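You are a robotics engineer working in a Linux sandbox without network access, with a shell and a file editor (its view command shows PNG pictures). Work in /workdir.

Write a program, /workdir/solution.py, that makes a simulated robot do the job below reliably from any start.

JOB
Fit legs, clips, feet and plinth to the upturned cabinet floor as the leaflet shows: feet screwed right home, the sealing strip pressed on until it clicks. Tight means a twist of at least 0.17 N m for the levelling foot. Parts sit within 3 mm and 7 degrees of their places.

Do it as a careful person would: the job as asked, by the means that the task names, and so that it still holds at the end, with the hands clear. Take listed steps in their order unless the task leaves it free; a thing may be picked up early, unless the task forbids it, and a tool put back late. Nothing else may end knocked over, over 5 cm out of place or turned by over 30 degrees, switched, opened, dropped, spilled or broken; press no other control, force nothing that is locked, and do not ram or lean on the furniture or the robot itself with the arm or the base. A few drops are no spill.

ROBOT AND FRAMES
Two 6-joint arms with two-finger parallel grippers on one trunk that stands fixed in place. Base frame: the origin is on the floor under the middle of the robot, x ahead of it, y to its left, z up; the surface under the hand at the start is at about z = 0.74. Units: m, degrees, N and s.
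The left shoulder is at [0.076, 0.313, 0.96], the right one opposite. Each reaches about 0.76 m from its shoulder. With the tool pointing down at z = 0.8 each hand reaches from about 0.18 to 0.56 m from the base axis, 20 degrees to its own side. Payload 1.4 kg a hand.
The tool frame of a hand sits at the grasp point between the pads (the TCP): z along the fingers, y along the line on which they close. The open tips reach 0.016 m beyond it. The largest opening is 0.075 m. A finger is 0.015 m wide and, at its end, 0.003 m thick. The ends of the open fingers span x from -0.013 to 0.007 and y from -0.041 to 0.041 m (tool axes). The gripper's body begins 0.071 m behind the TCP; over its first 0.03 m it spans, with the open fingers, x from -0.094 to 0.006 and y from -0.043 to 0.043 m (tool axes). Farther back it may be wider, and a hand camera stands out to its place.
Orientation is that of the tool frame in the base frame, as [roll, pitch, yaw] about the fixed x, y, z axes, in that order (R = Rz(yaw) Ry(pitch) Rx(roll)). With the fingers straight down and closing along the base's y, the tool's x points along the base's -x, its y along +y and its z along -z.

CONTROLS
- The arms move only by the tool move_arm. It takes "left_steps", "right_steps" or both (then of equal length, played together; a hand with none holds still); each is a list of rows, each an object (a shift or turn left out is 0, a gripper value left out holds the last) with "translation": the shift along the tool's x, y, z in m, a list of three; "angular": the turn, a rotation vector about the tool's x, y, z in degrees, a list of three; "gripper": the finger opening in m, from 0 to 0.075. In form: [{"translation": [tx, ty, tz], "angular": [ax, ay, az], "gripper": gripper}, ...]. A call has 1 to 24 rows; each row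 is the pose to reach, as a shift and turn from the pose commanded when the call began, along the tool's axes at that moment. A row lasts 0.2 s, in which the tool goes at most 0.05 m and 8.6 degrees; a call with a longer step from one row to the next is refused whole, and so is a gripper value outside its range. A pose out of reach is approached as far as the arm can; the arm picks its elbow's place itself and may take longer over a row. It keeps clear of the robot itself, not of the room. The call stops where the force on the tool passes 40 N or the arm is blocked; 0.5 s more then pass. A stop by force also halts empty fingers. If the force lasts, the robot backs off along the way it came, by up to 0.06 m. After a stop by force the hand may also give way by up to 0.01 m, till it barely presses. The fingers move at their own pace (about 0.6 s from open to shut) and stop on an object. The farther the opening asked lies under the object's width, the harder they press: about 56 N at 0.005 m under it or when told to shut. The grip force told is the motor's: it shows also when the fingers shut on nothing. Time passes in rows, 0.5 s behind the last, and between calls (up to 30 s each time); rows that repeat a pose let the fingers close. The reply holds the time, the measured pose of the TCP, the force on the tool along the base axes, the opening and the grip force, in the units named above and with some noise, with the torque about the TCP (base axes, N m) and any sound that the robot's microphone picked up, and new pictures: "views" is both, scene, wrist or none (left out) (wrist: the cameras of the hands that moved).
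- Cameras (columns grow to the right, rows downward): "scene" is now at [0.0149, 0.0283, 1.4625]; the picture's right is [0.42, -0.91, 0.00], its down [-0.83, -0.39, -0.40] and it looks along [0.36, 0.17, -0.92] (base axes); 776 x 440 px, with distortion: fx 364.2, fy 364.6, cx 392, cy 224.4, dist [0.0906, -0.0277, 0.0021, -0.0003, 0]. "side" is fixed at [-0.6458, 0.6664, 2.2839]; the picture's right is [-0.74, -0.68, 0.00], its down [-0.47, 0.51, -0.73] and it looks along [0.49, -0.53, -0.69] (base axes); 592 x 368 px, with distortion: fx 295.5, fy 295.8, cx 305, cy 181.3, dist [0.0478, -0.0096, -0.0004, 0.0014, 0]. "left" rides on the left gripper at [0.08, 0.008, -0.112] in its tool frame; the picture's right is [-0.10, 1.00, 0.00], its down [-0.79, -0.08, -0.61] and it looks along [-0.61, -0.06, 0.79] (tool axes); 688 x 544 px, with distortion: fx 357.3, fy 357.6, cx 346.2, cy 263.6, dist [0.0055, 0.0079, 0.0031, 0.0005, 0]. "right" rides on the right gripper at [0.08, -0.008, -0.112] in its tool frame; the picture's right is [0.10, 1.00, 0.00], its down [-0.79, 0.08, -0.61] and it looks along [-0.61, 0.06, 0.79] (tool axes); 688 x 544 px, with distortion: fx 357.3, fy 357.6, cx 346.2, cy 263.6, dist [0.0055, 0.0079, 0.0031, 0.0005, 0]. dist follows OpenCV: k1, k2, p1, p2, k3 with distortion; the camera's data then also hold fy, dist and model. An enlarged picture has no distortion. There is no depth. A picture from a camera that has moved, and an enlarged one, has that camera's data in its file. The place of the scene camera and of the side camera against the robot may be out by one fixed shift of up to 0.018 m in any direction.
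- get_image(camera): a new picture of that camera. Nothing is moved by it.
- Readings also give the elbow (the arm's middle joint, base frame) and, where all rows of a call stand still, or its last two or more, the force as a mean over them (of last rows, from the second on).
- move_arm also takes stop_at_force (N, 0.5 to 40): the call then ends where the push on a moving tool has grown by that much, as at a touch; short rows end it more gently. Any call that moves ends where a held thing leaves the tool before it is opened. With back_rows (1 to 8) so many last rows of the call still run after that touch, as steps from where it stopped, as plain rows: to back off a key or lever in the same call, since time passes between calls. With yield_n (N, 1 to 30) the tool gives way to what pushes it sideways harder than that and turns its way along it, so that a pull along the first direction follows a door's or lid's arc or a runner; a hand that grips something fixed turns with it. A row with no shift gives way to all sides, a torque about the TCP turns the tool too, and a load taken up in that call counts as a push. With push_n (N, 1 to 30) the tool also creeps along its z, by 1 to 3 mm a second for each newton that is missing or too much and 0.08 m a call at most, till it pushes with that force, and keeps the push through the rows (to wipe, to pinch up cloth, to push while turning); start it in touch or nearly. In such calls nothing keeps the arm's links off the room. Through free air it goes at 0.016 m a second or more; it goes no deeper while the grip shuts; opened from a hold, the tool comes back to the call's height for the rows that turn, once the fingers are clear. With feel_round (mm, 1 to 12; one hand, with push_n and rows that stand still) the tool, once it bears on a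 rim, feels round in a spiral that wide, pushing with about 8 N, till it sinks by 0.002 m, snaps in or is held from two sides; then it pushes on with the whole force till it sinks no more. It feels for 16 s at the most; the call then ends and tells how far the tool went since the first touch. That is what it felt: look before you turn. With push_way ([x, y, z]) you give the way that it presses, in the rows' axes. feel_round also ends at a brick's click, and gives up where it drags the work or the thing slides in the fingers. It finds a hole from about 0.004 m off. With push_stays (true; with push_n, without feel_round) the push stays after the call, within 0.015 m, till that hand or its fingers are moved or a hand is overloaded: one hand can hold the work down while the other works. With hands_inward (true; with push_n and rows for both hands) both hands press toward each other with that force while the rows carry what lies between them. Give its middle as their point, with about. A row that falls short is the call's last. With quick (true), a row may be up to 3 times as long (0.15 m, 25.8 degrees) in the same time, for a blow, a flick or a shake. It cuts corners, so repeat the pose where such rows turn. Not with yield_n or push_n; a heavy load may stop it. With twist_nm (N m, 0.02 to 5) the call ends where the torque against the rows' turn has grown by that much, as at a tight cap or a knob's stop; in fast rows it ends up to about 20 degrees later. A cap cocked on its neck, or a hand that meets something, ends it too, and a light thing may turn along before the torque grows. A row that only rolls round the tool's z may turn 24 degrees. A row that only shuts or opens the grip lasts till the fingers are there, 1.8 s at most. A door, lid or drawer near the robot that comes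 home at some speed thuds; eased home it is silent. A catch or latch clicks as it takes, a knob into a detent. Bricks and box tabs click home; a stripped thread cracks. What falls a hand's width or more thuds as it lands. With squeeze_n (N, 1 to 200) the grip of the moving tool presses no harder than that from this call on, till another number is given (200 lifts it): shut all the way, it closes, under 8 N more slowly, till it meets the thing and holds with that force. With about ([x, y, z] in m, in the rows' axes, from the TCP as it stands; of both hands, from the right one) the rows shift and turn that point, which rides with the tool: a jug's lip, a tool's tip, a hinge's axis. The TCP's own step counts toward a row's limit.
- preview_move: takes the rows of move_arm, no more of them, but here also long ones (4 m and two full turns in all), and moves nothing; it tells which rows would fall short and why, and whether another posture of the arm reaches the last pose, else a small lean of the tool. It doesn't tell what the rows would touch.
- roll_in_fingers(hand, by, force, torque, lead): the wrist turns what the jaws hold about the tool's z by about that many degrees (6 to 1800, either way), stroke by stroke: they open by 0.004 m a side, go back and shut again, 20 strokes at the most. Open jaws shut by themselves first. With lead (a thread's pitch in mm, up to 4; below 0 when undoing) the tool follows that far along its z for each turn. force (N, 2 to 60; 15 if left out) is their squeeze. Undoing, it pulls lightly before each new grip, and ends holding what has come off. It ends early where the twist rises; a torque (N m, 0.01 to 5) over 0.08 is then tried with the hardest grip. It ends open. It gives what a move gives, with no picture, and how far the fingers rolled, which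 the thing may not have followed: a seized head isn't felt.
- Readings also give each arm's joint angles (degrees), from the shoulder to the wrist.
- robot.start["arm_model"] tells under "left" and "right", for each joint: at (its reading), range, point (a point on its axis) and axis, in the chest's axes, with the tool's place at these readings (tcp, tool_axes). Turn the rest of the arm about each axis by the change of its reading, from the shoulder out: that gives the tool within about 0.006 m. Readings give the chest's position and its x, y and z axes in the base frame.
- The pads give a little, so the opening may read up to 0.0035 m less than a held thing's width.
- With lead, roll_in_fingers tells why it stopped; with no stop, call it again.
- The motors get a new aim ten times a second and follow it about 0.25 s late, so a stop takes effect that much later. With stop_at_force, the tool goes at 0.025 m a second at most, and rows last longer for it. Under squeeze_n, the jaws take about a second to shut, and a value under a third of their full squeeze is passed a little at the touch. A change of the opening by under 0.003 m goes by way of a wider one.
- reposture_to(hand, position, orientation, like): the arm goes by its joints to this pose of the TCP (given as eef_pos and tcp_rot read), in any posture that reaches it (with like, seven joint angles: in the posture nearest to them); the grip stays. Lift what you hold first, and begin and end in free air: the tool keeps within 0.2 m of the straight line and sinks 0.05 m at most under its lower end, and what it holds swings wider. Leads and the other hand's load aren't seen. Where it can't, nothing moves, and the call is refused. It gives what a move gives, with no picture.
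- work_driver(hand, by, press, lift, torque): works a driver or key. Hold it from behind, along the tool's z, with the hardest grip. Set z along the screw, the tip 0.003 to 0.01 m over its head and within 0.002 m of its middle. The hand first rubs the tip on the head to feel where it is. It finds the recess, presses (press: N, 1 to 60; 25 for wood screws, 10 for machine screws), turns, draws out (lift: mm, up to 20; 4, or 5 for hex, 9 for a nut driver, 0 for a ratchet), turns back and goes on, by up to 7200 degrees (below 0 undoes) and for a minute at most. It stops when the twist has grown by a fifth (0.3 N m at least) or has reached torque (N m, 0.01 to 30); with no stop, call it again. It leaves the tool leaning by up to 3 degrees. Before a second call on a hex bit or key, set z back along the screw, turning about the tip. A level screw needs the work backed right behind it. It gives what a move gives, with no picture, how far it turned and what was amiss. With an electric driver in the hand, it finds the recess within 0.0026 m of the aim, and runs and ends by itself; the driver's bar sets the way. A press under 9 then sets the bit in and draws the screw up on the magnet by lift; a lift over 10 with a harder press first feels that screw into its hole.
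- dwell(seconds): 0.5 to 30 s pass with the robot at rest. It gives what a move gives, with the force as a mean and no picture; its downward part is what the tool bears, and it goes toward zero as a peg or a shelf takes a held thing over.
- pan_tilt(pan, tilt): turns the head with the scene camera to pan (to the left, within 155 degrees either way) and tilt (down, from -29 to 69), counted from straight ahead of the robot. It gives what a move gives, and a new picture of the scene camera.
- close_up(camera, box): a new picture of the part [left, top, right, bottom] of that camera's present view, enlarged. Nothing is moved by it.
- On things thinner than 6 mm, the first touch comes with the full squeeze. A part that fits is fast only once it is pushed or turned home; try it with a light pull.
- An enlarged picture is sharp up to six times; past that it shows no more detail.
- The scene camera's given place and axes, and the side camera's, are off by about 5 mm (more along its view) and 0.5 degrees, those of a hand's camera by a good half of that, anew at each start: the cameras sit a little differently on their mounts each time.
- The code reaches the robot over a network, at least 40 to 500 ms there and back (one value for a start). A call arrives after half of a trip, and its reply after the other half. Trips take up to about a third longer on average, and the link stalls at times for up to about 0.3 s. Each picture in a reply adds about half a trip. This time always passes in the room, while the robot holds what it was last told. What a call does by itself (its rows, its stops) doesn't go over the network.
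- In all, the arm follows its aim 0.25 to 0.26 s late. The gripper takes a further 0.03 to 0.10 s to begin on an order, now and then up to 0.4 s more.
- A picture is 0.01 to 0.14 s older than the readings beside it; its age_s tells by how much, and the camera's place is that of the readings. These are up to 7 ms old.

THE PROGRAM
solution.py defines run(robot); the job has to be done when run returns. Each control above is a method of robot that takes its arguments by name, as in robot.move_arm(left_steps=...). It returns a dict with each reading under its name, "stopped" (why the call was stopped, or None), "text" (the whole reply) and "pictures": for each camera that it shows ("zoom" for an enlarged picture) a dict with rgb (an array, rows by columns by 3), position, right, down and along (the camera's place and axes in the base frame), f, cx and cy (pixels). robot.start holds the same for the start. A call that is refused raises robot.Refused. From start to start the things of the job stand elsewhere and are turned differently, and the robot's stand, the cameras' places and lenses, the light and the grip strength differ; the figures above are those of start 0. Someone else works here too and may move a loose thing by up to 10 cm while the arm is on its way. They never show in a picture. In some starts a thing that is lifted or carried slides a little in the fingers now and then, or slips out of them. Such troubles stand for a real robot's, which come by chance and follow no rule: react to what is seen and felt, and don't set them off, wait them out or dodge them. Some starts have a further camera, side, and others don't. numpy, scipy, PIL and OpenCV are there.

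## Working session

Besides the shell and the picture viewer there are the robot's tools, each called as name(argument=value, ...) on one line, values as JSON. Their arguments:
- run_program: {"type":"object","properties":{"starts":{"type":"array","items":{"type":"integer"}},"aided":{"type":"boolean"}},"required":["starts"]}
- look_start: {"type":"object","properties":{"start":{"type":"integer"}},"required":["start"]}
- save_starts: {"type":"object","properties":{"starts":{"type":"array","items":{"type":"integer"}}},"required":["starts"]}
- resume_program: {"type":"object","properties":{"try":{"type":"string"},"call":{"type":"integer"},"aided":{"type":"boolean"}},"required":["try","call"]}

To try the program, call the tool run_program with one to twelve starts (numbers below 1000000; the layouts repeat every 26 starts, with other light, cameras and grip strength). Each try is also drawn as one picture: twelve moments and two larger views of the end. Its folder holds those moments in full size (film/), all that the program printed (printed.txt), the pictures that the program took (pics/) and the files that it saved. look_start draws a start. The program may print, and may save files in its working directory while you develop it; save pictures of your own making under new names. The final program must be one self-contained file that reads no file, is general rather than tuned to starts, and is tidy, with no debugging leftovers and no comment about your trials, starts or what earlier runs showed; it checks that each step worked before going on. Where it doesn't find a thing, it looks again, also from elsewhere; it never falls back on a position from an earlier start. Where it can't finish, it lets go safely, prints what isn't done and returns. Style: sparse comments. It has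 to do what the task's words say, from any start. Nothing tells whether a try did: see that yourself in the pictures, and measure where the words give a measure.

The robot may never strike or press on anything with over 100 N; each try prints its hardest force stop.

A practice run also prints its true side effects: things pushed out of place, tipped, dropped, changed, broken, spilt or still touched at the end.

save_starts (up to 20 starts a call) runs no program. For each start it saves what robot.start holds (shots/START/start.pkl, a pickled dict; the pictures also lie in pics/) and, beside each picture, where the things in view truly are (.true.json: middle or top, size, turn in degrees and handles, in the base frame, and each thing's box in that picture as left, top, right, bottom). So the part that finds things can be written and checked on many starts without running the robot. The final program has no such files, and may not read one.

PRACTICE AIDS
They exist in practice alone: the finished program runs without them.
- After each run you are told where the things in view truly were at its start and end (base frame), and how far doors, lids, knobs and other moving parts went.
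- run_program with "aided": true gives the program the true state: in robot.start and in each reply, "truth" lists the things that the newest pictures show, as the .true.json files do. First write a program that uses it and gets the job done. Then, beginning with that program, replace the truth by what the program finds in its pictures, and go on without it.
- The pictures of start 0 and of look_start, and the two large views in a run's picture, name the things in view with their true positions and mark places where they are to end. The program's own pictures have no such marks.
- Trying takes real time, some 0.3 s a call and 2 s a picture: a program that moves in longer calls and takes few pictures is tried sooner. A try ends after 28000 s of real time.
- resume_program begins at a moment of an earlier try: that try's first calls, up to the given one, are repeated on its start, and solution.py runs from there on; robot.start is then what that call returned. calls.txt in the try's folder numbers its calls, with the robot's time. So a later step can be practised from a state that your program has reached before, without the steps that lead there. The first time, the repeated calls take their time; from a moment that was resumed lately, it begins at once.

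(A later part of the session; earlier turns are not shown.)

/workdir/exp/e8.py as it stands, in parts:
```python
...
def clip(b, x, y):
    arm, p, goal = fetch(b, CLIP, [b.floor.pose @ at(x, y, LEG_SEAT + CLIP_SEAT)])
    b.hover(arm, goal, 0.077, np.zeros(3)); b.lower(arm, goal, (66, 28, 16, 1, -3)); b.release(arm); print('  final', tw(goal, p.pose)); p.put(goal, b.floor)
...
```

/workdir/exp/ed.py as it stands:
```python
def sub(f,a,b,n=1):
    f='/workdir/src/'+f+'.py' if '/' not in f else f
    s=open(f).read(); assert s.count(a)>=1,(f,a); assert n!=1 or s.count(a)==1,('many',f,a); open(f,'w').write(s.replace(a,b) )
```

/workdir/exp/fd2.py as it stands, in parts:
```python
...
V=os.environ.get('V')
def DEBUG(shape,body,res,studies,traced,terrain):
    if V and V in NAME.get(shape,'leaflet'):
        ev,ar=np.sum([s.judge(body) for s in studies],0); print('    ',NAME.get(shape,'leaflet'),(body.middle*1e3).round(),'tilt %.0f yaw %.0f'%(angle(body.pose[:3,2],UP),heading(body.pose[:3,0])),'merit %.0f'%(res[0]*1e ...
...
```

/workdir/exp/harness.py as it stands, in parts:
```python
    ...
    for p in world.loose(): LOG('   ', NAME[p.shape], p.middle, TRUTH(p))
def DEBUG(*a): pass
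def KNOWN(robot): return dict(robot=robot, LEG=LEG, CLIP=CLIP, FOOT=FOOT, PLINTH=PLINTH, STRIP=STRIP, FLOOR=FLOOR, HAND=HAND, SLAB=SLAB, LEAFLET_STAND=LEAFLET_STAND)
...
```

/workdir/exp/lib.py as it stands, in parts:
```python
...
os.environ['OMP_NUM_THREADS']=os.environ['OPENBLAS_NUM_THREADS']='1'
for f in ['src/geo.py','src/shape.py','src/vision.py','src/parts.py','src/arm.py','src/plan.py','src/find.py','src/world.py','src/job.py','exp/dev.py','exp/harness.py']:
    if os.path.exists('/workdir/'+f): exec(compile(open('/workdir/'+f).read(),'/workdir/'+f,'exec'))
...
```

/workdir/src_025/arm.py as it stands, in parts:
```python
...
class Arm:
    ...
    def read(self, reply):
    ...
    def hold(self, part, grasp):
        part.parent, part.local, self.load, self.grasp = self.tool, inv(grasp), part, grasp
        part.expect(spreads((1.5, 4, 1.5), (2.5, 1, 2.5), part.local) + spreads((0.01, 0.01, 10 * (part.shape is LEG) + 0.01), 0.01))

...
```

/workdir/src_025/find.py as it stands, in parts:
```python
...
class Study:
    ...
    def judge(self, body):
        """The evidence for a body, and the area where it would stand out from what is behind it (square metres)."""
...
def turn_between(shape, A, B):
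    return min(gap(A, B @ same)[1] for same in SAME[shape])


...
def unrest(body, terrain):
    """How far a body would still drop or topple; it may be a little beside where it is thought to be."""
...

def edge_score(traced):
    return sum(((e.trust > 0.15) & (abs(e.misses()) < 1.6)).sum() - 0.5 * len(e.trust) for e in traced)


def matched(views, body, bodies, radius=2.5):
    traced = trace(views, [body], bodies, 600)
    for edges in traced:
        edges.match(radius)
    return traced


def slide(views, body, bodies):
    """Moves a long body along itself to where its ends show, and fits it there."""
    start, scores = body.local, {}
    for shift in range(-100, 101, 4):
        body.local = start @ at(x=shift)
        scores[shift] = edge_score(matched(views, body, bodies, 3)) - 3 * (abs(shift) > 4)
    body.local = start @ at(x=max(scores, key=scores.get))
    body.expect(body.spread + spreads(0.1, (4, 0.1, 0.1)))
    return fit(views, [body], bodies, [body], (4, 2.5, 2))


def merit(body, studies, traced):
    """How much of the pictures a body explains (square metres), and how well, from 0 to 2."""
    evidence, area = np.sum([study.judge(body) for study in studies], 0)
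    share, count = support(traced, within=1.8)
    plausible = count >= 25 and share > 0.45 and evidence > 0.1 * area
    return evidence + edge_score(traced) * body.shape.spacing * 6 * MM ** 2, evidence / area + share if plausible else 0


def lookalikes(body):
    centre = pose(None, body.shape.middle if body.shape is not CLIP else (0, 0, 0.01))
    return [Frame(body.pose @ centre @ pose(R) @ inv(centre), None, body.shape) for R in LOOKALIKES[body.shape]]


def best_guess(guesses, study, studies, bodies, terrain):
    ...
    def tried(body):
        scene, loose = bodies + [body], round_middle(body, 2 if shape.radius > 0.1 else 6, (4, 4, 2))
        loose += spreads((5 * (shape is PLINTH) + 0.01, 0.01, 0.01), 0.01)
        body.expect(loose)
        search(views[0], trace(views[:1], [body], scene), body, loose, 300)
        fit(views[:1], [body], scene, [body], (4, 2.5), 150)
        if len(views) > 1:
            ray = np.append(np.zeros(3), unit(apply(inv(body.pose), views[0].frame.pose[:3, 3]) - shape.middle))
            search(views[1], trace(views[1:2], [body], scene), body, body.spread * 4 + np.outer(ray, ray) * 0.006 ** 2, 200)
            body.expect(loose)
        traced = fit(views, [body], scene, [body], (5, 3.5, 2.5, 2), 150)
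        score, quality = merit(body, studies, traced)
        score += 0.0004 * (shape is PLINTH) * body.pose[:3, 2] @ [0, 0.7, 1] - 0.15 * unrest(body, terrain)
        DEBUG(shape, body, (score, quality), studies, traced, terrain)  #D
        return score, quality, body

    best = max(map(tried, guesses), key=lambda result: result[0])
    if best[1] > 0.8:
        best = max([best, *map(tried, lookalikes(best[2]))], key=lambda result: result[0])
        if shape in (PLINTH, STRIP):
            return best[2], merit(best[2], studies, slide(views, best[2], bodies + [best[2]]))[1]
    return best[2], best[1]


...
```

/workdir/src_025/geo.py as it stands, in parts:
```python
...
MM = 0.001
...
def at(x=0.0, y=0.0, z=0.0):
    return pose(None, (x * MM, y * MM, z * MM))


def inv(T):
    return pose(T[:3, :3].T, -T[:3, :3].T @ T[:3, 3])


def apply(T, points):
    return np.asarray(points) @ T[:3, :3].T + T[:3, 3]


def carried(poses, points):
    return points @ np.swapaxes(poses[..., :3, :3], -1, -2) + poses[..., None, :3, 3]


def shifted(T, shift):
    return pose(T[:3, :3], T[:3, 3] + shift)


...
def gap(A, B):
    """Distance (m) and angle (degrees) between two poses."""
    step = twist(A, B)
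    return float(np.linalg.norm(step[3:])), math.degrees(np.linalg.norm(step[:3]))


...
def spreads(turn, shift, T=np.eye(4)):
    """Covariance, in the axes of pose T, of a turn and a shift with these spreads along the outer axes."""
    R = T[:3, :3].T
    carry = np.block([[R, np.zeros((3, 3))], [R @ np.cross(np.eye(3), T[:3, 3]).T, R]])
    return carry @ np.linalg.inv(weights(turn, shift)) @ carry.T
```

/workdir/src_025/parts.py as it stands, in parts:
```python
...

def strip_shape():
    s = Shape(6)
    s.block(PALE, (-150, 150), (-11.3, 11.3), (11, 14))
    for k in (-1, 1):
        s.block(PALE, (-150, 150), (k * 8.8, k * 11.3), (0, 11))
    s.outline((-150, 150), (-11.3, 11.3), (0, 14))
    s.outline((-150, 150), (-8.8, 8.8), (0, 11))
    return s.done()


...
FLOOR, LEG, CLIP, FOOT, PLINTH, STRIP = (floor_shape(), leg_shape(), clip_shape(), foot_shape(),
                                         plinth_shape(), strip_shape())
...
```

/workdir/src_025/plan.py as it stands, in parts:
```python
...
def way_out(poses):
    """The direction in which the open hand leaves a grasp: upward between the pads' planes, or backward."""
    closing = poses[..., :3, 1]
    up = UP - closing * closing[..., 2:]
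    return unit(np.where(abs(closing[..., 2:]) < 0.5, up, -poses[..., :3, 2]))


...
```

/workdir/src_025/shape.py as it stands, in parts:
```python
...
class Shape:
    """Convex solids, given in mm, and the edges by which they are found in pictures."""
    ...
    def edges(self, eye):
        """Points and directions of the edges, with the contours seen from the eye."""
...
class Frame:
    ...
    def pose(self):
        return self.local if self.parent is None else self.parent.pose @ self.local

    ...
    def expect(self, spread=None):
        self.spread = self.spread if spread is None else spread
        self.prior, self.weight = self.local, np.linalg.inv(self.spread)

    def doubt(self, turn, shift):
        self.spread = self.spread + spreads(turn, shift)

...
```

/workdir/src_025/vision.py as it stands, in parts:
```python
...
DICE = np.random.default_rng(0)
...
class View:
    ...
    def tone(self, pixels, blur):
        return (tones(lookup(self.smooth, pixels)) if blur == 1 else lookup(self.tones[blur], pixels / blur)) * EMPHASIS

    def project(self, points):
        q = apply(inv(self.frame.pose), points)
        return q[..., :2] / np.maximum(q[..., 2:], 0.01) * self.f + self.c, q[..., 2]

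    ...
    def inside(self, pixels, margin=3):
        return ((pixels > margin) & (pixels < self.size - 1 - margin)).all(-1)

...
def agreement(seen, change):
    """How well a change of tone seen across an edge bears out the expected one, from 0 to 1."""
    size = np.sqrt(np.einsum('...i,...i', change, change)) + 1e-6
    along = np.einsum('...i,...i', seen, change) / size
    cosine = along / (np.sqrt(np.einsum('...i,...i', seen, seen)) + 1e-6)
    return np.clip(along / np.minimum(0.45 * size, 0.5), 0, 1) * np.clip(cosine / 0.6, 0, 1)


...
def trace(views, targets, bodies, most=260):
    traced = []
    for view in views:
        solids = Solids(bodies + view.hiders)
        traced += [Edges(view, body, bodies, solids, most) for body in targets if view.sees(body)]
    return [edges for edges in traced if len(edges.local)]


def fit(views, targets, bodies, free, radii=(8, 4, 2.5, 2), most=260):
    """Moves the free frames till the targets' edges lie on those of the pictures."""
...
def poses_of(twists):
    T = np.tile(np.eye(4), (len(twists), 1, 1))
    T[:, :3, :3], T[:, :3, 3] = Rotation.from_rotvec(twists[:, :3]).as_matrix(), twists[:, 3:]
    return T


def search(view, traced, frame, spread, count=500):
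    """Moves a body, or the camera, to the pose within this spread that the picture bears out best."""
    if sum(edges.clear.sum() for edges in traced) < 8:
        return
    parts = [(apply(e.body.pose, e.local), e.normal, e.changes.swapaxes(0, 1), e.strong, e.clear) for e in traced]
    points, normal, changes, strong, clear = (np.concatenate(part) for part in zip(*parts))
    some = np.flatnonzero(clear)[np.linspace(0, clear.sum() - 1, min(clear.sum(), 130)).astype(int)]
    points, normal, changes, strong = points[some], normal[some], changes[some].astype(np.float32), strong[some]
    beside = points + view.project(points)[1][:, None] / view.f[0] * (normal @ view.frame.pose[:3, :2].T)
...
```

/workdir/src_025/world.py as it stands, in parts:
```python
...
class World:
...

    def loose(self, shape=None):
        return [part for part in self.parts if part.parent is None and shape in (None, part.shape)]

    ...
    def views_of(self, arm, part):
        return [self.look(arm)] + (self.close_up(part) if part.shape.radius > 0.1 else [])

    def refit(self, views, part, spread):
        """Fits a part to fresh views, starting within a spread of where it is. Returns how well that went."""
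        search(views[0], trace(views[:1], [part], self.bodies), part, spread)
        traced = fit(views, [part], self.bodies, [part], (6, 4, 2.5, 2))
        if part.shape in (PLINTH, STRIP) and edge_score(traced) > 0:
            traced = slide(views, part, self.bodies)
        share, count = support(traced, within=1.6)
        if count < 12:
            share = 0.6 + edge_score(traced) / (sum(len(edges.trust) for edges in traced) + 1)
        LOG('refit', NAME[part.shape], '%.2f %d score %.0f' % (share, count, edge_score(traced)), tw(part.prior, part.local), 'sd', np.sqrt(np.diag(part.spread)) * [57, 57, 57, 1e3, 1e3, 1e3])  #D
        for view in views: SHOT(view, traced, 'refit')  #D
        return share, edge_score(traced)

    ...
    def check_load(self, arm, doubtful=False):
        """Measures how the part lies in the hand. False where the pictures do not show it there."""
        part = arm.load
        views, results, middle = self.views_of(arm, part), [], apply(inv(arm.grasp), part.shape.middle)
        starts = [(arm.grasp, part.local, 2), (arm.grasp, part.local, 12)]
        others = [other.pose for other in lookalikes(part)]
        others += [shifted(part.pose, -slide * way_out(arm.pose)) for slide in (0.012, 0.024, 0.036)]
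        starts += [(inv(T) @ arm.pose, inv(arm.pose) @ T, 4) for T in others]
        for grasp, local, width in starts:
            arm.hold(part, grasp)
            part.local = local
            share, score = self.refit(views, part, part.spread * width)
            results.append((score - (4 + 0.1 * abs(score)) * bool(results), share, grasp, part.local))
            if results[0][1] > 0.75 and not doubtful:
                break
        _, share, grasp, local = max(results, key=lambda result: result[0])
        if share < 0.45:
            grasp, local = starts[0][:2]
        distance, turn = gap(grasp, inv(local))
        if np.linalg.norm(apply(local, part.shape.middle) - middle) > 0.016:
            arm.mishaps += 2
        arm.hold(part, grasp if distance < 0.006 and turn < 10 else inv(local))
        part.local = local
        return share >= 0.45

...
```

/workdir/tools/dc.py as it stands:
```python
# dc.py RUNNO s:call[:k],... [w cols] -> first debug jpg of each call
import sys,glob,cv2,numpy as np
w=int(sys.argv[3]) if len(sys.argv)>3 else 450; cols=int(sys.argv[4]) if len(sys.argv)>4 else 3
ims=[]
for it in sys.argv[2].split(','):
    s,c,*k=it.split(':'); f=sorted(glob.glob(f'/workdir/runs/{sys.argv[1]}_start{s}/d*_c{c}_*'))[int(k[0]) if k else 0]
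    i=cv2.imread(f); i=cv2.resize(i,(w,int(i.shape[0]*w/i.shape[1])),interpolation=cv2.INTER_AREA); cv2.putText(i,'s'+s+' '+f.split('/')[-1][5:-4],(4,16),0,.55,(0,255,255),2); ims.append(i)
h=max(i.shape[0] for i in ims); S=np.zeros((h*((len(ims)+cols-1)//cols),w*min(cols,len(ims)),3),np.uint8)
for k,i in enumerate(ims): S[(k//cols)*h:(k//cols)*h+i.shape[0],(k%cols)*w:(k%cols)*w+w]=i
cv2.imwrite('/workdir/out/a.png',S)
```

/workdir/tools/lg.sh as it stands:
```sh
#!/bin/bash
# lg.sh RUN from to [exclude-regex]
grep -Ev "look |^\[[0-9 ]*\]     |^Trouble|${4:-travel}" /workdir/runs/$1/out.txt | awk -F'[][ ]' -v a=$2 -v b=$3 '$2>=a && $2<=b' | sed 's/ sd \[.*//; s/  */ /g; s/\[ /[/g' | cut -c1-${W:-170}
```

```bash
cd /workdir && W=150 tools/lg.sh 025_start0 150 225 "travel|entry|overview|REPORT" | head -36; W=150 tools/lg.sh 025_start22 495 530 "travel|entry|overview|REPORT" | head -20;  W=150 tools/lg.sh 025_start4 110 175 "travel|entry|overview|REPORT" | head -34
```

```text
[151 319] refit clip 0.96 74 score 42 [0.26 -0.66 -0.16 -0.45 -0.21 -1.61]
[151 319] FITTED clip truth: d [-1. 0. 1.] tilt 0/0
[151 319] FETCH clip [0.21 0.09 0.76] left cost 24.1 truth: d [-1. 0. 0.] tilt 26/25
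[153 352] examine clip q 1.83 ev 0.85 moved [-0.13 -0.03 -1.95] 1 deg truth: d [-1. 0. 2.] tilt 26/25
[154 355] examine clip q 1.76 ev 0.82 moved [0.17 0.05 1.4 ] 0 deg truth: d [-1. 0. 1.] tilt 26/25
[154 355] plan left cost 23.4 grasp [-5.23 -5.65 21.11] w 51/65 tilt in part 29 world 19 take 7.1
[155 385] examine clip q 1.75 ev 0.87 moved [-0.16 -0.09 -0.02] 0 deg truth: d [-1. 0. 1.] tilt 26/25
[160 393] at [0.13 0.14 0.09 0.98 0.26 0.45] [1.1 -0.6 3.2]
[161 394] shut 56.1 of 51.3 56.6 [1.4 0.9 3. ]
[161 394] TROUBLE the fingers did not shut on the clip as they should <- advance:2224 fetch:2260 take:2277 shut:2292
[171 405] there leg [0.28 0.16 0.81] 0.19 384 1.00 22
[171 405] FETCH clip [0.21 0.09 0.76] left cost 29.0 truth: d [0. 2. -0.] tilt 23/25
[173 442] examine clip q 1.83 ev 0.88 moved [0.39 1.82 -1.06] 3 deg truth: d [0. 0. 1.] tilt 23/22
[174 445] examine clip q 1.81 ev 0.85 moved [0.4 0.38 0.65] 1 deg truth: d [-0. -0. 0.] tilt 23/23
[174 445] plan left cost 27.5 grasp [-5.23 -5.65 21.11] w 51/65 tilt in part 29 world 20 take 11.2
[175 477] examine clip q 1.78 ev 0.86 moved [-0.07 -0.02 -0.09] 0 deg truth: d [-0. -0. 0.] tilt 23/23
[180 485] at [-0.07 0.02 0.32 -0.57 -0.92 0.54] [0.4 0. 0.3]
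[181 486] shut 56.5 of 51.3 55.8 [0.8 1.2 1.8]
[181 486] TROUBLE the fingers did not shut on the clip as they should <- advance:2224 fetch:2260 take:2277 shut:2292
[191 497] there leg [0.28 0.16 0.81] 0.23 367 1.00 22
[191 497] FETCH clip [0.21 0.09 0.76] left cost 32.4 truth: d [-1. 1. 0.] tilt 23/23
[193 533] examine clip q 1.87 ev 0.90 moved [-0.44 0.34 -0.61] 1 deg truth: d [-0. 1. 1.] tilt 23/22
[194 537] examine clip q 1.76 ev 0.81 moved [0.2 0.3 0.4] 0 deg truth: d [-1. 1. 0.] tilt 23/23
[194 537] plan left cost 32.9 grasp [-5.23 -5.65 21.11] w 51/65 tilt in part 29 world 20 take 16.6
[195 570] examine clip q 1.77 ev 0.86 moved [-0.11 -0.04 -0.03] 0 deg truth: d [-1. 0. 0.] tilt 23/23
[200 578] at [0.25 0.16 -0. 0.36 0.43 0.93] [1.2 -0.3 3.4]
[201 579] shut 56.5 of 51.3 56.0 [-1.3 0.9 1.6]
[201 579] TROUBLE the fingers did not shut on the clip as they should <- advance:2224 fetch:2260 take:2277 shut:2292
[211 590] there leg [0.28 0.16 0.81] 0.21 386 1.00 22
[211 590] FETCH clip [0.21 0.09 0.76] left cost 35.4 truth: d [-1. 1. 0.] tilt 22/23
[212 625] examine clip q 1.80 ev 0.83 moved [0.22 0.79 -1.91] 2 deg truth: d [-1. 0. 2.] tilt 22/21
[213 629] examine clip q 1.80 ev 0.89 moved [-0.32 0.32 1.54] 1 deg truth: d [-1. 0. 1.] tilt 22/22
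[213 629] plan left cost 33.2 grasp [-0. -2.36 23.89] w 40/57 tilt in part 1 world 1 take 6.7
[214 662] examine: hidden
[219 668] at [0.22 -0.08 0.17 -0.02 -0.91 -1.55] [0.2 -1. 0.1]
[220 669] shut 42.5 of 40.0 51.2 [0.4 2.2 6.1]
[504 964] stroke 173 total 1083 w 48.0 F [2.5 -2. 3.9] M [0.07 0.18 0.51] None 
[506 967] refit foot 0.94 48 score 27 [0.01 -0.21 0. -0.17 -0.01 0.33]
[506 967] TIGHT truth: d [0. -0. 0.] tilt 0/0
[506 967] FETCH foot [0.51 0.66 0.76] left cost 31.4 truth: d [-9. -0. -5.] tilt 0/49
[506 967] plan left cost 31.3 grasp [-0.65 1.62 33.94] w 49/63 tilt in part 11 world 32 take 11.7
[508 989] examine: hidden
[513 995] at [0.14 0.04 0.11 0.26 -0.1 0.07] [-2. -1.2 0.7]
[514 996] shut 11.2 of 49.0 54.6 [-0.4 -0.7 9.4]
[514 996] TROUBLE the fingers did not shut on the foot as they should <- advance:2224 fetch:2260 take:2277 shut:2292
[523 1004] there leg [0.36 0.13 0.81] -0.37 35 1.00 4
[523 1004] there leg [0.38 0.29 0.81] 0.15 354 1.00 12
[523 1004] there foot [0.59 0.26 0.86] 0.10 353 0.94 16
[523 1004] there foot [0.36 0.13 0.86] 0.28 1914 0.98 54
[523 1004] FETCH foot [0.51 0.66 0.76] left cost 37.0 truth: d [5. 3. -5.] tilt 0/49
[524 1016] examine foot q 1.90 ev 0.99 moved [6.99 4.94 -4.29] 48 deg truth: d [-2. -2. -1.] tilt 0/1
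[524 1016] plan left cost 16.0 grasp [6.42 -1.13 31.12] w 49/62 tilt in part 39 world 41 take 5.9
[526 1034] examine foot q 1.62 ev 0.74 moved [-0.12 -0.92 1.78] 4 deg truth: d [-2. -1. -3.] tilt 0/2
[526 1034] plan left cost 11.5 grasp [1.69 -0.18 25.7 ] w 49/62 tilt in part 40 world 41 take 6.1
[111 288] examine leg q 1.78 ev 0.88 moved [0.07 0.04 0.06] 0 deg truth: d [0. 1. 0.] tilt 94/94
[117 297] at [0.02 -0.3 0.53 -0.64 -0.27 0.6 ] [-1.5 -2.3 0.7]
[118 298] shut 35.7 of 35.6 58.6 [0. 0.9 2. ]
[119 300] refit leg 0.97 31 score 37 [-1.15 -1.6 3.87 0.84 -1.22 -0.4 ]
[119 300] DELIVER leg right [('insert', inf), ('set_down', inf), ('hand_over', 15.0)]
[121 308] TROUBLE the left arm stopped: stopped in row 1 (right hand): the held thing left the tool; the commanded pose is now the measured one <- rec
[132 316] FETCH leg [0.49 0.19 0.77] left cost 15.8 truth: d [-0. 0. -0.] tilt 94/95
[133 328] examine leg q 1.75 ev 0.95 moved [2.73 2.46 -2.12] 2 deg truth: d [-1. -2. 2.] tilt 94/93
[134 332] examine leg q 1.72 ev 0.92 moved [-0.59 -1.89 1.23] 2 deg truth: d [-1. -0. 1.] tilt 94/95
[134 332] plan left cost 15.9 grasp [-9.92 -0.69 68.86] w 28/40 tilt in part 70 world 26 take 2.3
[135 341] examine leg q 1.56 ev 0.64 moved [-0.62 -0.7 1.11] 2 deg truth: d [-0. 0. -0.] tilt 94/94
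[141 350] at [-0.08 -0.03 0.07 -0.6 -0.7 0.85] [0.4 0.2 0.4]
[142 351] shut 26.4 of 27.8 59.1 [-1.2 1.4 -0.5]
[143 353] refit leg 0.95 41 score 31 [-0.24 2.19 -5.46 -2.65 -0.52 -1.29]
[143 353] DELIVER leg left [('insert', 7.5)]
[145 360] refit leg 0.94 64 score 34 [-0.17 1.02 -4.92 -0.87 -0.5 -1.5 ]
[153 370] stage 8 [0. 0. 0.] [1.2 -2.07 8.21] F [0.3 -0.4 1. ] M [0.01 0.05 0.01] 
[154 372] stage -3 [0. 0. 0.] [1.16 -1.73 -1.41] F [-2. 1.1 3.8] M [0.19 0.11 0.05] 
[157 376] refit leg 0.35 17 score -2 [1.55 -0.01 0.04 -0.01 -0.46 -0.66]
[157 376] TROUBLE the leg is not in its place <- advance:2218 deliver:2363 insert:2446
[166 385] FETCH clip [0.26 -0.06 0.76] right cost 17.8 truth: d [2. -1. 0.] tilt 0/1
[167 392] examine clip q 1.78 ev 0.90 moved [0.09 0.99 -0.69] 1 deg truth: d [0. -1. 1.] tilt 0/0
[167 392] plan right cost 17.8 grasp [-0. -3.5 23.06] w 40/52 tilt in part 30 world 30 take 4.2
[168 396] examine clip q 1.76 ev 0.94 moved [-0.25 0.21 0.69] 0 deg truth: d [1. -1. 0.] tilt 0/0
[173 405] at [-0.04 0.17 0.38 0.31 -0.7 0.43] [0.2 -0.6 0.6]
[174 406] shut 38.9 of 40.0 59.4 [0.1 0.1 2. ]
[175 408] refit clip 0.89 63 score 18 [-0.24 0.22 0.33 -0.22 1.05 -0.07]
[175 408] DELIVER clip right [('insert', inf), ('insert', 11.8)]
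```

```bash
cd /workdir && cat src/shape.py | sed -n 1,110p; cat exp/ed.py; cat src/geo.py | sed -n 60,116p; grep -n "search(" src/*.py exp/bench_long.py exp/dry.py | grep -v "def \|search_parts"
```

```text
# ---------------------------------------------------------------- shapes

FACES = 18
BLACK, WHITE, BLUE, WOOD, BROWN, ORANGE, GREY, PALE, STEEL, ROBOT, TABLE, UNKNOWN = range(12)


class Shape:
    """Convex solids, given in mm, and the edges by which they are found in pictures."""

    def __init__(self, spacing=4.0):
        self.spacing = spacing
        self.solids, self.lines, self.barrels = [], [], []

    def solid(self, material, corners):
        self.solids.append((material, np.asarray(corners, float) * MM))

    def line(self, a, b):
        a, b = np.asarray(a, float), np.asarray(b, float)
        count = int(np.clip(np.linalg.norm(b - a) / self.spacing + 0.37, 1, 30))
        for share in (np.arange(count) + 0.75) / (count + 0.5):
            self.lines.append(np.concatenate([(a + share * (b - a)) * MM, unit(b - a)]))

    def outline(self, x, y, z):
        corners = np.array(list(itertools.product(x, y, z)), float)
        for i, j in itertools.combinations(range(8), 2):
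            if i ^ j in (1, 2, 4):
                self.line(corners[i], corners[j])

    def block(self, material, x, y, z):
        self.solid(material, list(itertools.product(x, y, z)))

    def box(self, material, x, y, z):
        self.block(material, x, y, z)
        self.outline(x, y, z)

    def square(self, material, side, z, cx=0.0, cy=0.0):
        self.box(material, (cx - side / 2, cx + side / 2), (cy - side / 2, cy + side / 2), z)

    def chamfer(self, material, sides, z):
        rings = [[(x * side / 2, y * side / 2, h) for x, y in ((-1, -1), (1, -1), (1, 1), (-1, 1))]
                 for side, h in zip(sides, z)]
        self.solid(material, rings[0] + rings[1])
        for i in range(4):
            self.line(rings[1][i - 1], rings[1][i])

    def collar(self, material, outer, inner, z, cx=0.0, cy=0.0):
        a, b = outer / 2, inner / 2
        for s in (-1, 1):
            self.block(material, (cx + s * b, cx + s * a), (cy - a, cy + a), z)
            self.block(material, (cx - b, cx + b), (cy + s * b, cy + s * a), z)
        for h in (a, b):
            self.outline((cx - h, cx + h), (cy - h, cy + h), z)

    def circle(self, diameter, z):
        count = int(diameter * math.pi / self.spacing + 0.37)
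        for t in np.arange(count) * 2 * math.pi / count:
            c, s = math.cos(t), math.sin(t)
            self.lines.append(np.array([c * diameter / 2 * MM, s * diameter / 2 * MM, z * MM, -s, c, 0]))

    def cylinder(self, material, diameter, z):
        r = diameter / 2 * 1.01
        self.solid(material, [(r * math.cos(t), r * math.sin(t), h)
                              for t in np.arange(16) * math.pi / 8 for h in z])
        for h in z:
            self.circle(diameter, h)
        count = max(1, int((z[1] - z[0]) / self.spacing * 1.5))
        for share in (np.arange(count) + 0.5) / count:
            self.barrels += [(side * diameter / 2 * MM, (z[0] + share * (z[1] - z[0])) * MM) for side in (-1, 1)]

    def done(self):
        self.planes = np.zeros((len(self.solids), FACES, 4))
        self.planes[:, :, 3] = -1.0
        for planes, (_, corners) in zip(self.planes, self.solids):
            faces = ConvexHull(corners).equations
            faces = faces[np.unique(faces.round(5) + 0.0, axis=0, return_index=True)[1]]
            planes[:len(faces)] = faces
        self.materials = np.array([material for material, _ in self.solids])
        self.centres = np.array([(c.min(0) + c.max(0)) / 2 for _, c in self.solids])
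        self.radii = np.array([np.linalg.norm(np.ptp(c, axis=0)) / 2 for _, c in self.solids])
        self.corners = np.concatenate([c for _, c in self.solids])
        self.middle = (self.corners.min(0) + self.corners.max(0)) / 2
        self.radius = np.linalg.norm(self.corners - self.middle, axis=1).max()
        self.lines = np.array(self.lines).reshape(-1, 6)
        self.barrels = np.array(self.barrels).reshape(-1, 2)
        return self

    def edges(self, eye):
        """Points and directions of the edges, with the contours seen from the eye."""
        if not len(self.barrels):
            return self.lines
        r, z = self.barrels.T
        t = math.atan2(eye[1], eye[0]) + np.sign(r) * np.arccos(np.minimum(abs(r) / (math.hypot(*eye[:2]) + 1e-9), 1))
        contour = np.stack([abs(r) * np.cos(t), abs(r) * np.sin(t), z, 0 * z, 0 * z, 0 * z + 1], 1)
        return np.concatenate([self.lines, contour])


class Frame:
    """A pose that rides on its parent; a fit pulls it toward its prior by its weight."""

    def __init__(self, local, parent=None, shape=None, name=''):
        self.local, self.parent, self.shape, self.name = local, parent, shape, name
        self.spread = spreads(10, 20)
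        self.expect()

    @property
    def pose(self):
        return self.local if self.parent is None else self.parent.pose @ self.local

    @property
def sub(f,a,b,n=1):
    f='/workdir/src/'+f+'.py' if '/' not in f else f
    s=open(f).read(); assert s.count(a)>=1,(f,a); assert n!=1 or s.count(a)==1,('many',f,a); open(f,'w').write(s.replace(a,b) )

def apply(T, points):
    return np.asarray(points) @ T[:3, :3].T + T[:3, 3]


def carried(poses, points):
    return points @ np.swapaxes(poses[..., :3, :3], -1, -2) + poses[..., None, :3, 3]


def shifted(T, shift):
    return pose(T[:3, :3], T[:3, 3] + shift)


def twist(A, B):
    """Turn and shift from pose A to pose B, in A's axes."""
    D = inv(A) @ B
    return np.concatenate([rot_vector(D[:3, :3]), D[:3, 3]])


def twisted(T, step):
    return T @ pose(rot(step[:3]), step[3:])


def gap(A, B):
    """Distance (m) and angle (degrees) between two poses."""
    step = twist(A, B)
    return float(np.linalg.norm(step[3:])), math.degrees(np.linalg.norm(step[:3]))


def blend(A, B, share):
    return twisted(A, share * twist(A, B))


def angle(a, b):
    return math.degrees(math.acos(np.clip(unit(a) @ unit(b), -1, 1)))


def heading(v):
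    return math.degrees(math.atan2(v[1], v[0]))


def align(a, b):
    """The least turn that takes direction a to direction b."""
    return rot(unit(np.cross(a, b)) * math.radians(angle(a, b)))


def weights(turn, shift):
    """Information matrix for spreads in degrees and mm, one or three of each."""
    spread = np.concatenate([np.radians(np.broadcast_to(turn, 3)), np.broadcast_to(shift, 3) * MM])
    return np.diag(spread ** -2.0)


def spreads(turn, shift, T=np.eye(4)):
    """Covariance, in the axes of pose T, of a turn and a shift with these spreads along the outer axes."""
    R = T[:3, :3].T
    carry = np.block([[R, np.zeros((3, 3))], [R @ np.cross(np.eye(3), T[:3, 3]).T, R]])
    return carry @ np.linalg.inv(weights(turn, shift)) @ carry.T
src/find.py:256:        search(views[0], trace(views[:1], [body], scene), body, loose, 300)
src/find.py:260:            search(views[1], trace(views[1:2], [body], scene), body, body.spread * 4 + np.outer(ray, ray) * 0.006 ** 2, 200)
src/world.py:104:            search(view, trace([view], self.anchors, self.bodies), camera, spread, int(400 * width))
src/world.py:171:                search(view, trace([view], [anchor], self.bodies), anchor, anchor.spread)
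src/world.py:251:            search(view, trace([view], [part], self.bodies), view.frame, spreads(0.01, slack))
src/world.py:261:        search(views[0], trace(views[:1], [part], self.bodies), part, spread)
```

```bash
cd /workdir && cat > exp/e.py <<'E'
exec(open('/workdir/exp/ed.py').read())
s=open('src/vision.py').read()
i=s.index('def search(view, traced')
s=s[:i]+'''class Rater:
    """Tells how well one picture's clear edge points bear out each of many steps of a frame."""

    def __init__(self, traced, frame, steps):
        view = self.view = traced[0].view
        parts = [(apply(e.body.pose, e.local), e.normal, e.changes.swapaxes(0, 1), e.strong, e.clear) for e in traced]
        points, normal, changes, strong, clear = (np.concatenate(part) for part in zip(*parts))
        some = np.flatnonzero(clear)[np.linspace(0, clear.sum() - 1, min(clear.sum(), 130)).astype(int)]
        points, self.changes, self.strong = points[some], changes[some].astype(np.float32).swapaxes(0, 1), strong[some]
        beside = points + view.project(points)[1][:, None] / view.f[0] * (normal[some] @ view.frame.pose[:3, :2].T)
        self.local = apply(inv(frame.pose), np.concatenate([points, beside])).astype(np.float32)
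        self.seen_from = inv(view.frame.pose) @ frame.pose
        self.scatter = np.median(self.pixels(steps)[0].std(0).max(-1))

    def pixels(self, steps):
        q, f, c = carried((self.seen_from @ steps).astype(np.float32), self.local), self.view.f, self.view.c
        return np.split(q[..., :2] / np.maximum(q[..., 2:], 0.01) * f.astype(np.float32) + c.astype(np.float32), 2, 1)

    def rate(self, steps, width):
        spots, beside = self.pixels(steps)
        blur = 2 ** int(np.clip(np.log2(width * self.scatter / 2.5 + 1e-6), 0, 3))
        across = (beside - spots) * (0.5 + blur)
        seen = self.view.tone(spots + across, blur) - self.view.tone(spots - across, blur)
        score = agreement(seen, self.changes[:, None]).max(0)
        score[:, ~self.strong] = np.minimum(np.linalg.norm(seen[:, ~self.strong], axis=-1), 0.7)
        return score * self.view.inside(spots)


def search(traced, frame, spread, count=500):
    """Moves a body, or the camera, to the pose within this spread that the pictures bear out best."""
    root, draws = np.linalg.cholesky(spread), DICE.normal(size=(count, 6)) * (np.arange(count) > 0)[:, None]
    groups = [list(group) for _, group in itertools.groupby(traced, lambda edges: edges.view)]
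    raters = [Rater(group, frame, poses_of(draws @ root.T)) for group in groups if sum(e.clear.sum() for e in group) >= 8]
    for width in 0.5 ** np.arange(10 * bool(raters)):
        steps = poses_of(draws @ root.T)
        score = np.hstack([rater.rate(steps, width) for rater in raters]).mean(1) - 0.004 * (draws ** 2).sum(1)
        best = draws[np.argsort(-score)[:count // 25]]
        if all(width * rater.scatter <= 2.5 for rater in raters):
            step = steps[score.argmax()]
            frame.local = frame.local @ (inv(step) if frame is raters[0].view.frame else step)
            break
        draws = best[np.arange(count) % len(best)] + width / 2 * DICE.normal(size=(count, 6))
        draws[:len(best)] = best
'''
open('src/vision.py','w').write(s)
sub('find','search(views[0], trace(','search(trace(')
sub('find','search(views[1], trace(','search(trace(')
sub('world','search(view, trace(','search(trace(',0)
sub('parts','''def strip_shape():
    s = Shape(6)''','''def strip_shape():
    s = Shape(2.5)''')
sub('find','edge_score(traced) * body.shape.spacing * 6 * MM ** 2','edge_score(traced) * (34 if body.shape.radius > 0.1 else 17) * MM ** 2')
sub('shape',"shape=None, name=''):\n        self.local, self.parent, self.shape, self.name = local, parent, shape, name","shape=None):\n        self.local, self.parent, self.shape = local, parent, shape")

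sub('world','''        """Fits a part to fresh views, starting within a spread of where it is. Returns how well that went."""
        search(views[0], trace(views[:1], [part], self.bodies), part, spread)
        traced = fit(views, [part], self.bodies, [part], (6, 4, 2.5, 2))
        if part.shape in (PLINTH, STRIP) and edge_score(traced) > 0:
            traced = slide(views, part, self.bodies)
''','''        """Fits a part to fresh views, from where it is and from within a spread of that. Returns how well that went."""
        start, fits = part.local, []
        for wide in (False, True):
            part.local = start
            search(trace(views * wide, [part], self.bodies), part, spread)
            traced = fit(views, [part], self.bodies, [part], (6, 4, 2.5, 2))
            fits.append((edge_score(traced) - 2 * wide, part.local, part.spread))
        score, part.local, part.spread = max(fits, key=lambda result: result[0])
        if part.shape in (PLINTH, STRIP) and score > 0:
            slide(views, part, self.bodies)
        traced = matched(views, part, self.bodies, 2)
''')
sub('find','''    """Moves a long body along itself to where its ends show, and fits it there."""
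    start, scores = body.local, {}
    for shift in range(-100, 101, 4):
        body.local = start @ at(x=shift)
        scores[shift] = edge_score(matched(views, body, bodies, 3)) - 3 * (abs(shift) > 4)
    body.local = start @ at(x=max(scores, key=scores.get))
    body.expect(body.spread + spreads(0.1, (4, 0.1, 0.1)))
    return fit(views, [body], bodies, [body], (4, 2.5, 2))
''','''    """Moves a long body along itself where its ends clearly show elsewhere."""
    start, spread, prior = body.local, body.spread, (body.prior, body.weight)

    def score(local, radius):
        body.local = local
        return edge_score(matched(views, body, bodies, radius))

    fits = [(score(start, 2) + SLIDE, start, spread)]
    scores = {shift: score(start @ at(x=shift), 3) for shift in range(-100, 101, 4) if shift}
    for shift in sorted(scores, key=scores.get)[-3:]:
        body.local = start @ at(x=shift)
        body.expect(spread + spreads(0.3, (4, 0.5, 0.5)))
        fit(views, [body], bodies, [body], (5, 3, 2))
        fits.append((score(body.local, 2) - abs(shift) / 25, body.local, body.spread))
    _, body.local, body.spread = max(fits, key=lambda result: result[0])
    body.prior, body.weight = prior
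''')
sub('find','''            return best[2], merit(best[2], studies, slide(views, best[2], bodies + [best[2]]))[1]
''','''            slide(views, body := best[2], bodies + [body])
            return body, merit(body, studies, matched(views, body, bodies + [body], 2))[1]
''')
sub('find','def slide(','SLIDE = float(os.environ.get("SL", 4))\ndef slide(')
sub('find','''        score += 0.0004 * (shape is PLINTH) * body.pose[:3, 2] @ [0, 0.7, 1] - 0.15 * unrest(body, terrain)
''','''        score += habit(body) - 0.15 * unrest(body, terrain)
''')
sub('find','def edge_score(','''def habit(body):
    """How usual it is for a body to lie as it does, in the measure of its merit."""
    _, y, z = body.pose[:3, 2]
    return 1e-4 * {PLINTH: 2.8 * y + 4 * z, STRIP: 3 * z * z + z, FOOT: z > 0.97}.get(body.shape, 0)


def edge_score(''')
sub('world','''        views, results, middle = self.views_of(arm, part), [], apply(inv(arm.grasp), part.shape.middle)
        starts = [(arm.grasp, part.local, 2), (arm.grasp, part.local, 12)]
        others = [other.pose for other in lookalikes(part)]
        others += [shifted(part.pose, -slide * way_out(arm.pose)) for slide in (0.012, 0.024, 0.036)]
        starts += [(inv(T) @ arm.pose, inv(arm.pose) @ T, 4) for T in others]
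        for grasp, local, width in starts:
            arm.hold(part, grasp)
            part.local = local
            share, score = self.refit(views, part, part.spread * width)
            results.append((score - (4 + 0.1 * abs(score)) * bool(results), share, grasp, part.local))
            if results[0][1] > 0.75 and not doubtful:
                break
        _, share, grasp, local = max(results, key=lambda result: result[0])
        if share < 0.45:
            grasp, local = starts[0][:2]
        distance, turn = gap(grasp, inv(local))
        if np.linalg.norm(apply(local, part.shape.middle) - middle) > 0.016:
            arm.mishaps += 2
        arm.hold(part, grasp if distance < 0.006 and turn < 10 else inv(local))
''','''        views, results, grasp, held, before = self.views_of(arm, part), [], arm.grasp, part.local, part.pose

        def attempt(T, width):
            arm.hold(part, inv(T) @ arm.pose if results else grasp)
            part.local = inv(arm.pose) @ T
            share, score = self.refit(views, part, part.spread * width)
            unlike = bool(results) + 2 * (turn_between(part.shape, part.pose, before) > 60)
            results.append((score - unlike * (2 + 0.05 * abs(score)), share, part.local))
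            _, share, part.local = max(results, key=lambda result: result[0])
            return share

        if (share := attempt(before, 2)) < 0.75:
            for drop, width in ((0, 12), (0.012, 4), (0.024, 4), (0.036, 4)):
                attempt(shifted(before, -drop * way_out(arm.pose)), width)
        for _ in range(2 * (share < 0.75 or doubtful)):
            best = part.local
            for other in lookalikes(part):
                share = attempt(other.pose, 4)
            if part.local is best:
                break
        local = part.local if share >= 0.45 else held
        distance, turn = gap(grasp, inv(local))
        if np.linalg.norm(apply(local, part.shape.middle) - apply(inv(grasp), part.shape.middle)) > 0.016:
            arm.mishaps += 2
        arm.hold(part, grasp if distance < 0.006 and turn < 10 else inv(local))
''')
E
python3 exp/e.py; sed -n 110,135p src/shape.py; R=$(grep -l "refit sealing" runs/02[1-5]_start*/out.txt | cut -d/ -f2); time (echo $R | xargs -n2 -P2 python3 exp/bench_long.py strip | sort)
```

```text
    @property
    def middle(self):
        return apply(self.pose, self.shape.middle)

    def put(self, T, parent=None):
        self.parent = parent
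        self.local = T if parent is None else inv(parent.pose) @ T

    def expect(self, spread=None):
        self.spread = self.spread if spread is None else spread
        self.prior, self.weight = self.local, np.linalg.inv(self.spread)

    def doubt(self, turn, shift):
        self.spread = self.spread + spreads(turn, shift)

    def rides(self, other):
        return self is other or (self.parent is not None and self.parent.rides(other))


class Solids:
    """The solids of some bodies as they stand now, for rays and distances."""

    def __init__(self, bodies):
        planes, centres = [], []
        for body in bodies:
            T = body.pose
022_start1 **798 ex 2.00 -5,1,-1,1 . . . . .
024_start0 . . . **664 held 1 m2 0,0,-1,0 . .
024_start11 . . . **822 ex 1.84 1,0,3,4 . . . . . . . . . . .
024_start2 . . . . . . .
024_start5 . . . . . .
024_start6 . . . . . . . . . . .
025_start0 . . . . . . .
025_start14 . . . . . .
025_start18 . **738 ex 1.84 -1,-2,1,-8 **739 ex 1.87 -1,-1,0,-5 **740 ex 1.84 -2,-1,0,-6 . **752 held 1 m0 -3,1,-4,-1 . . .
025_start22 . . . . . . . . . . . **733 ex 1.80 2,-3,-1,93 **734 ex 1.64 3,6,1,91 **743 ex 1.73 4,4,1,86 **744 ex 1.70 2,5,0,86 . . . . . . . . . . . . .
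025_start24 **655 ex 1.96 -3,-1,0,180 . . .
025_start3 . . . . . . . . . . . . . .
025_start7 . . . . . .
025_start8 . . . . . .
025_start9 . . . . . . . . . . . .
real	1m7.168s
user	2m1.190s
sys	0m2.327s
```

```bash
cd /workdir && python3 - <<'E'
exec(open('/workdir/exp/ed.py').read())
sub('shape','''    def doubt(self, turn, shift):
        self.spread = self.spread + spreads(turn, shift)

''','')
sub('exp/harness.py','def DEBUG(*a): pass','''def DEBUG(shape,body,res,studies,traced,terrain):
    if os.environ.get('DBG'): print('   guess',(body.middle*1e3).round(),'z',body.pose[:3,2].round(2),'score %.0f q %.2f'%(res[0]*1e6,res[1]),'ev %.0f area %.0f'%tuple(np.sum([s.judge(body) for s in studies],0)*1e6),'edge %.0f'%edge_score(traced),'unrest %.1f'%(unrest(body,terrain)*1e3))''')
E
DBG=1 V=733 python3 exp/bench_long.py strip 025_start22 | head -30;  DBG=1 V=738 python3 exp/bench_long.py strip 025_start18 | head -30; python3 tools/dc.py 025 22:733,22:743,18:738 600 3
```

```text
[733 1421] look left sup 0.97 79 floor 0.86 7 cam [ 0.06 -0.12 -0.04 -0.01  0.22 -0.9 ] floor [0.08 0.87 1.01]
   guess [439. 476. 760.] z [-0. -0.  1.] score 6067 q 1.31 ev 5838 area 8144 edge -5 unrest 0.0
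   guess [436. 473. 762.] z [ 0.5  -0.86 -0.06] score 6574 q 1.83 ev 6744 area 7020 edge 0 unrest 1.1
   guess [437. 473. 762.] z [-0.5   0.86  0.  ] score 6222 q 1.69 ev 6369 area 6574 edge 2 unrest 1.3
   guess [439. 475. 759.] z [-0.01 -0.    1.  ] score 6053 q 1.32 ev 5860 area 8159 edge -5 unrest 0.2
   guess [439. 475. 759.] z [ 0.01  0.01 -1.  ] score 4841 q 0.00 ev 6095 area 8404 edge -41 unrest 0.4
   guess [437. 473. 761.] z [-0.5   0.86  0.06] score 6261 q 1.66 ev 6640 area 6824 edge -5 unrest 1.4
[733 1421] examine sealing strip q 1.83 ev 0.96 moved [-2.87 -3.65  3.29] 94 deg truth: d [ 2.  3. -3.] tilt 0/94

025_start22 . . . . . . . . . . . **733 ex 1.83 3,-3,-1,94 **734 ex 1.72 4,-6,-2,87 **743 ex 1.73 4,4,1,86 **744 ex 1.70 5,5,0,86 . **754 ex 1.72 -10,1,0,5 . . . . . . . . . . .
[738 1478] look right sup 0.62 45 floor 0.00 0 cam [-0.05 -0.05 -0.02 -0.21  0.33  0.39] floor [0. 0. 0.]
   guess [ 524. -276.  748.] z [ 0.03 -0.13 -0.99] score 17047 q 1.86 ev 14109 area 15300 edge 83 unrest 0.5
   guess [ 526. -275.  747.] z [-0.01  0.05  1.  ] score 15795 q 1.70 ev 13318 area 14679 edge 62 unrest 0.2
[738 1478] examine sealing strip q 1.84 ev 1.00 moved [ 0.24 -0.04 -1.17] 7 deg truth: d [-1.  1. -1.] tilt 180/172

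025_start18 . **738 ex 1.84 -1,-2,1,-8 **739 ex 1.87 -1,-1,0,-5 **740 ex 1.84 -2,-1,0,-6 . **752 held 1 m0 -3,1,-4,-1 . . .
```

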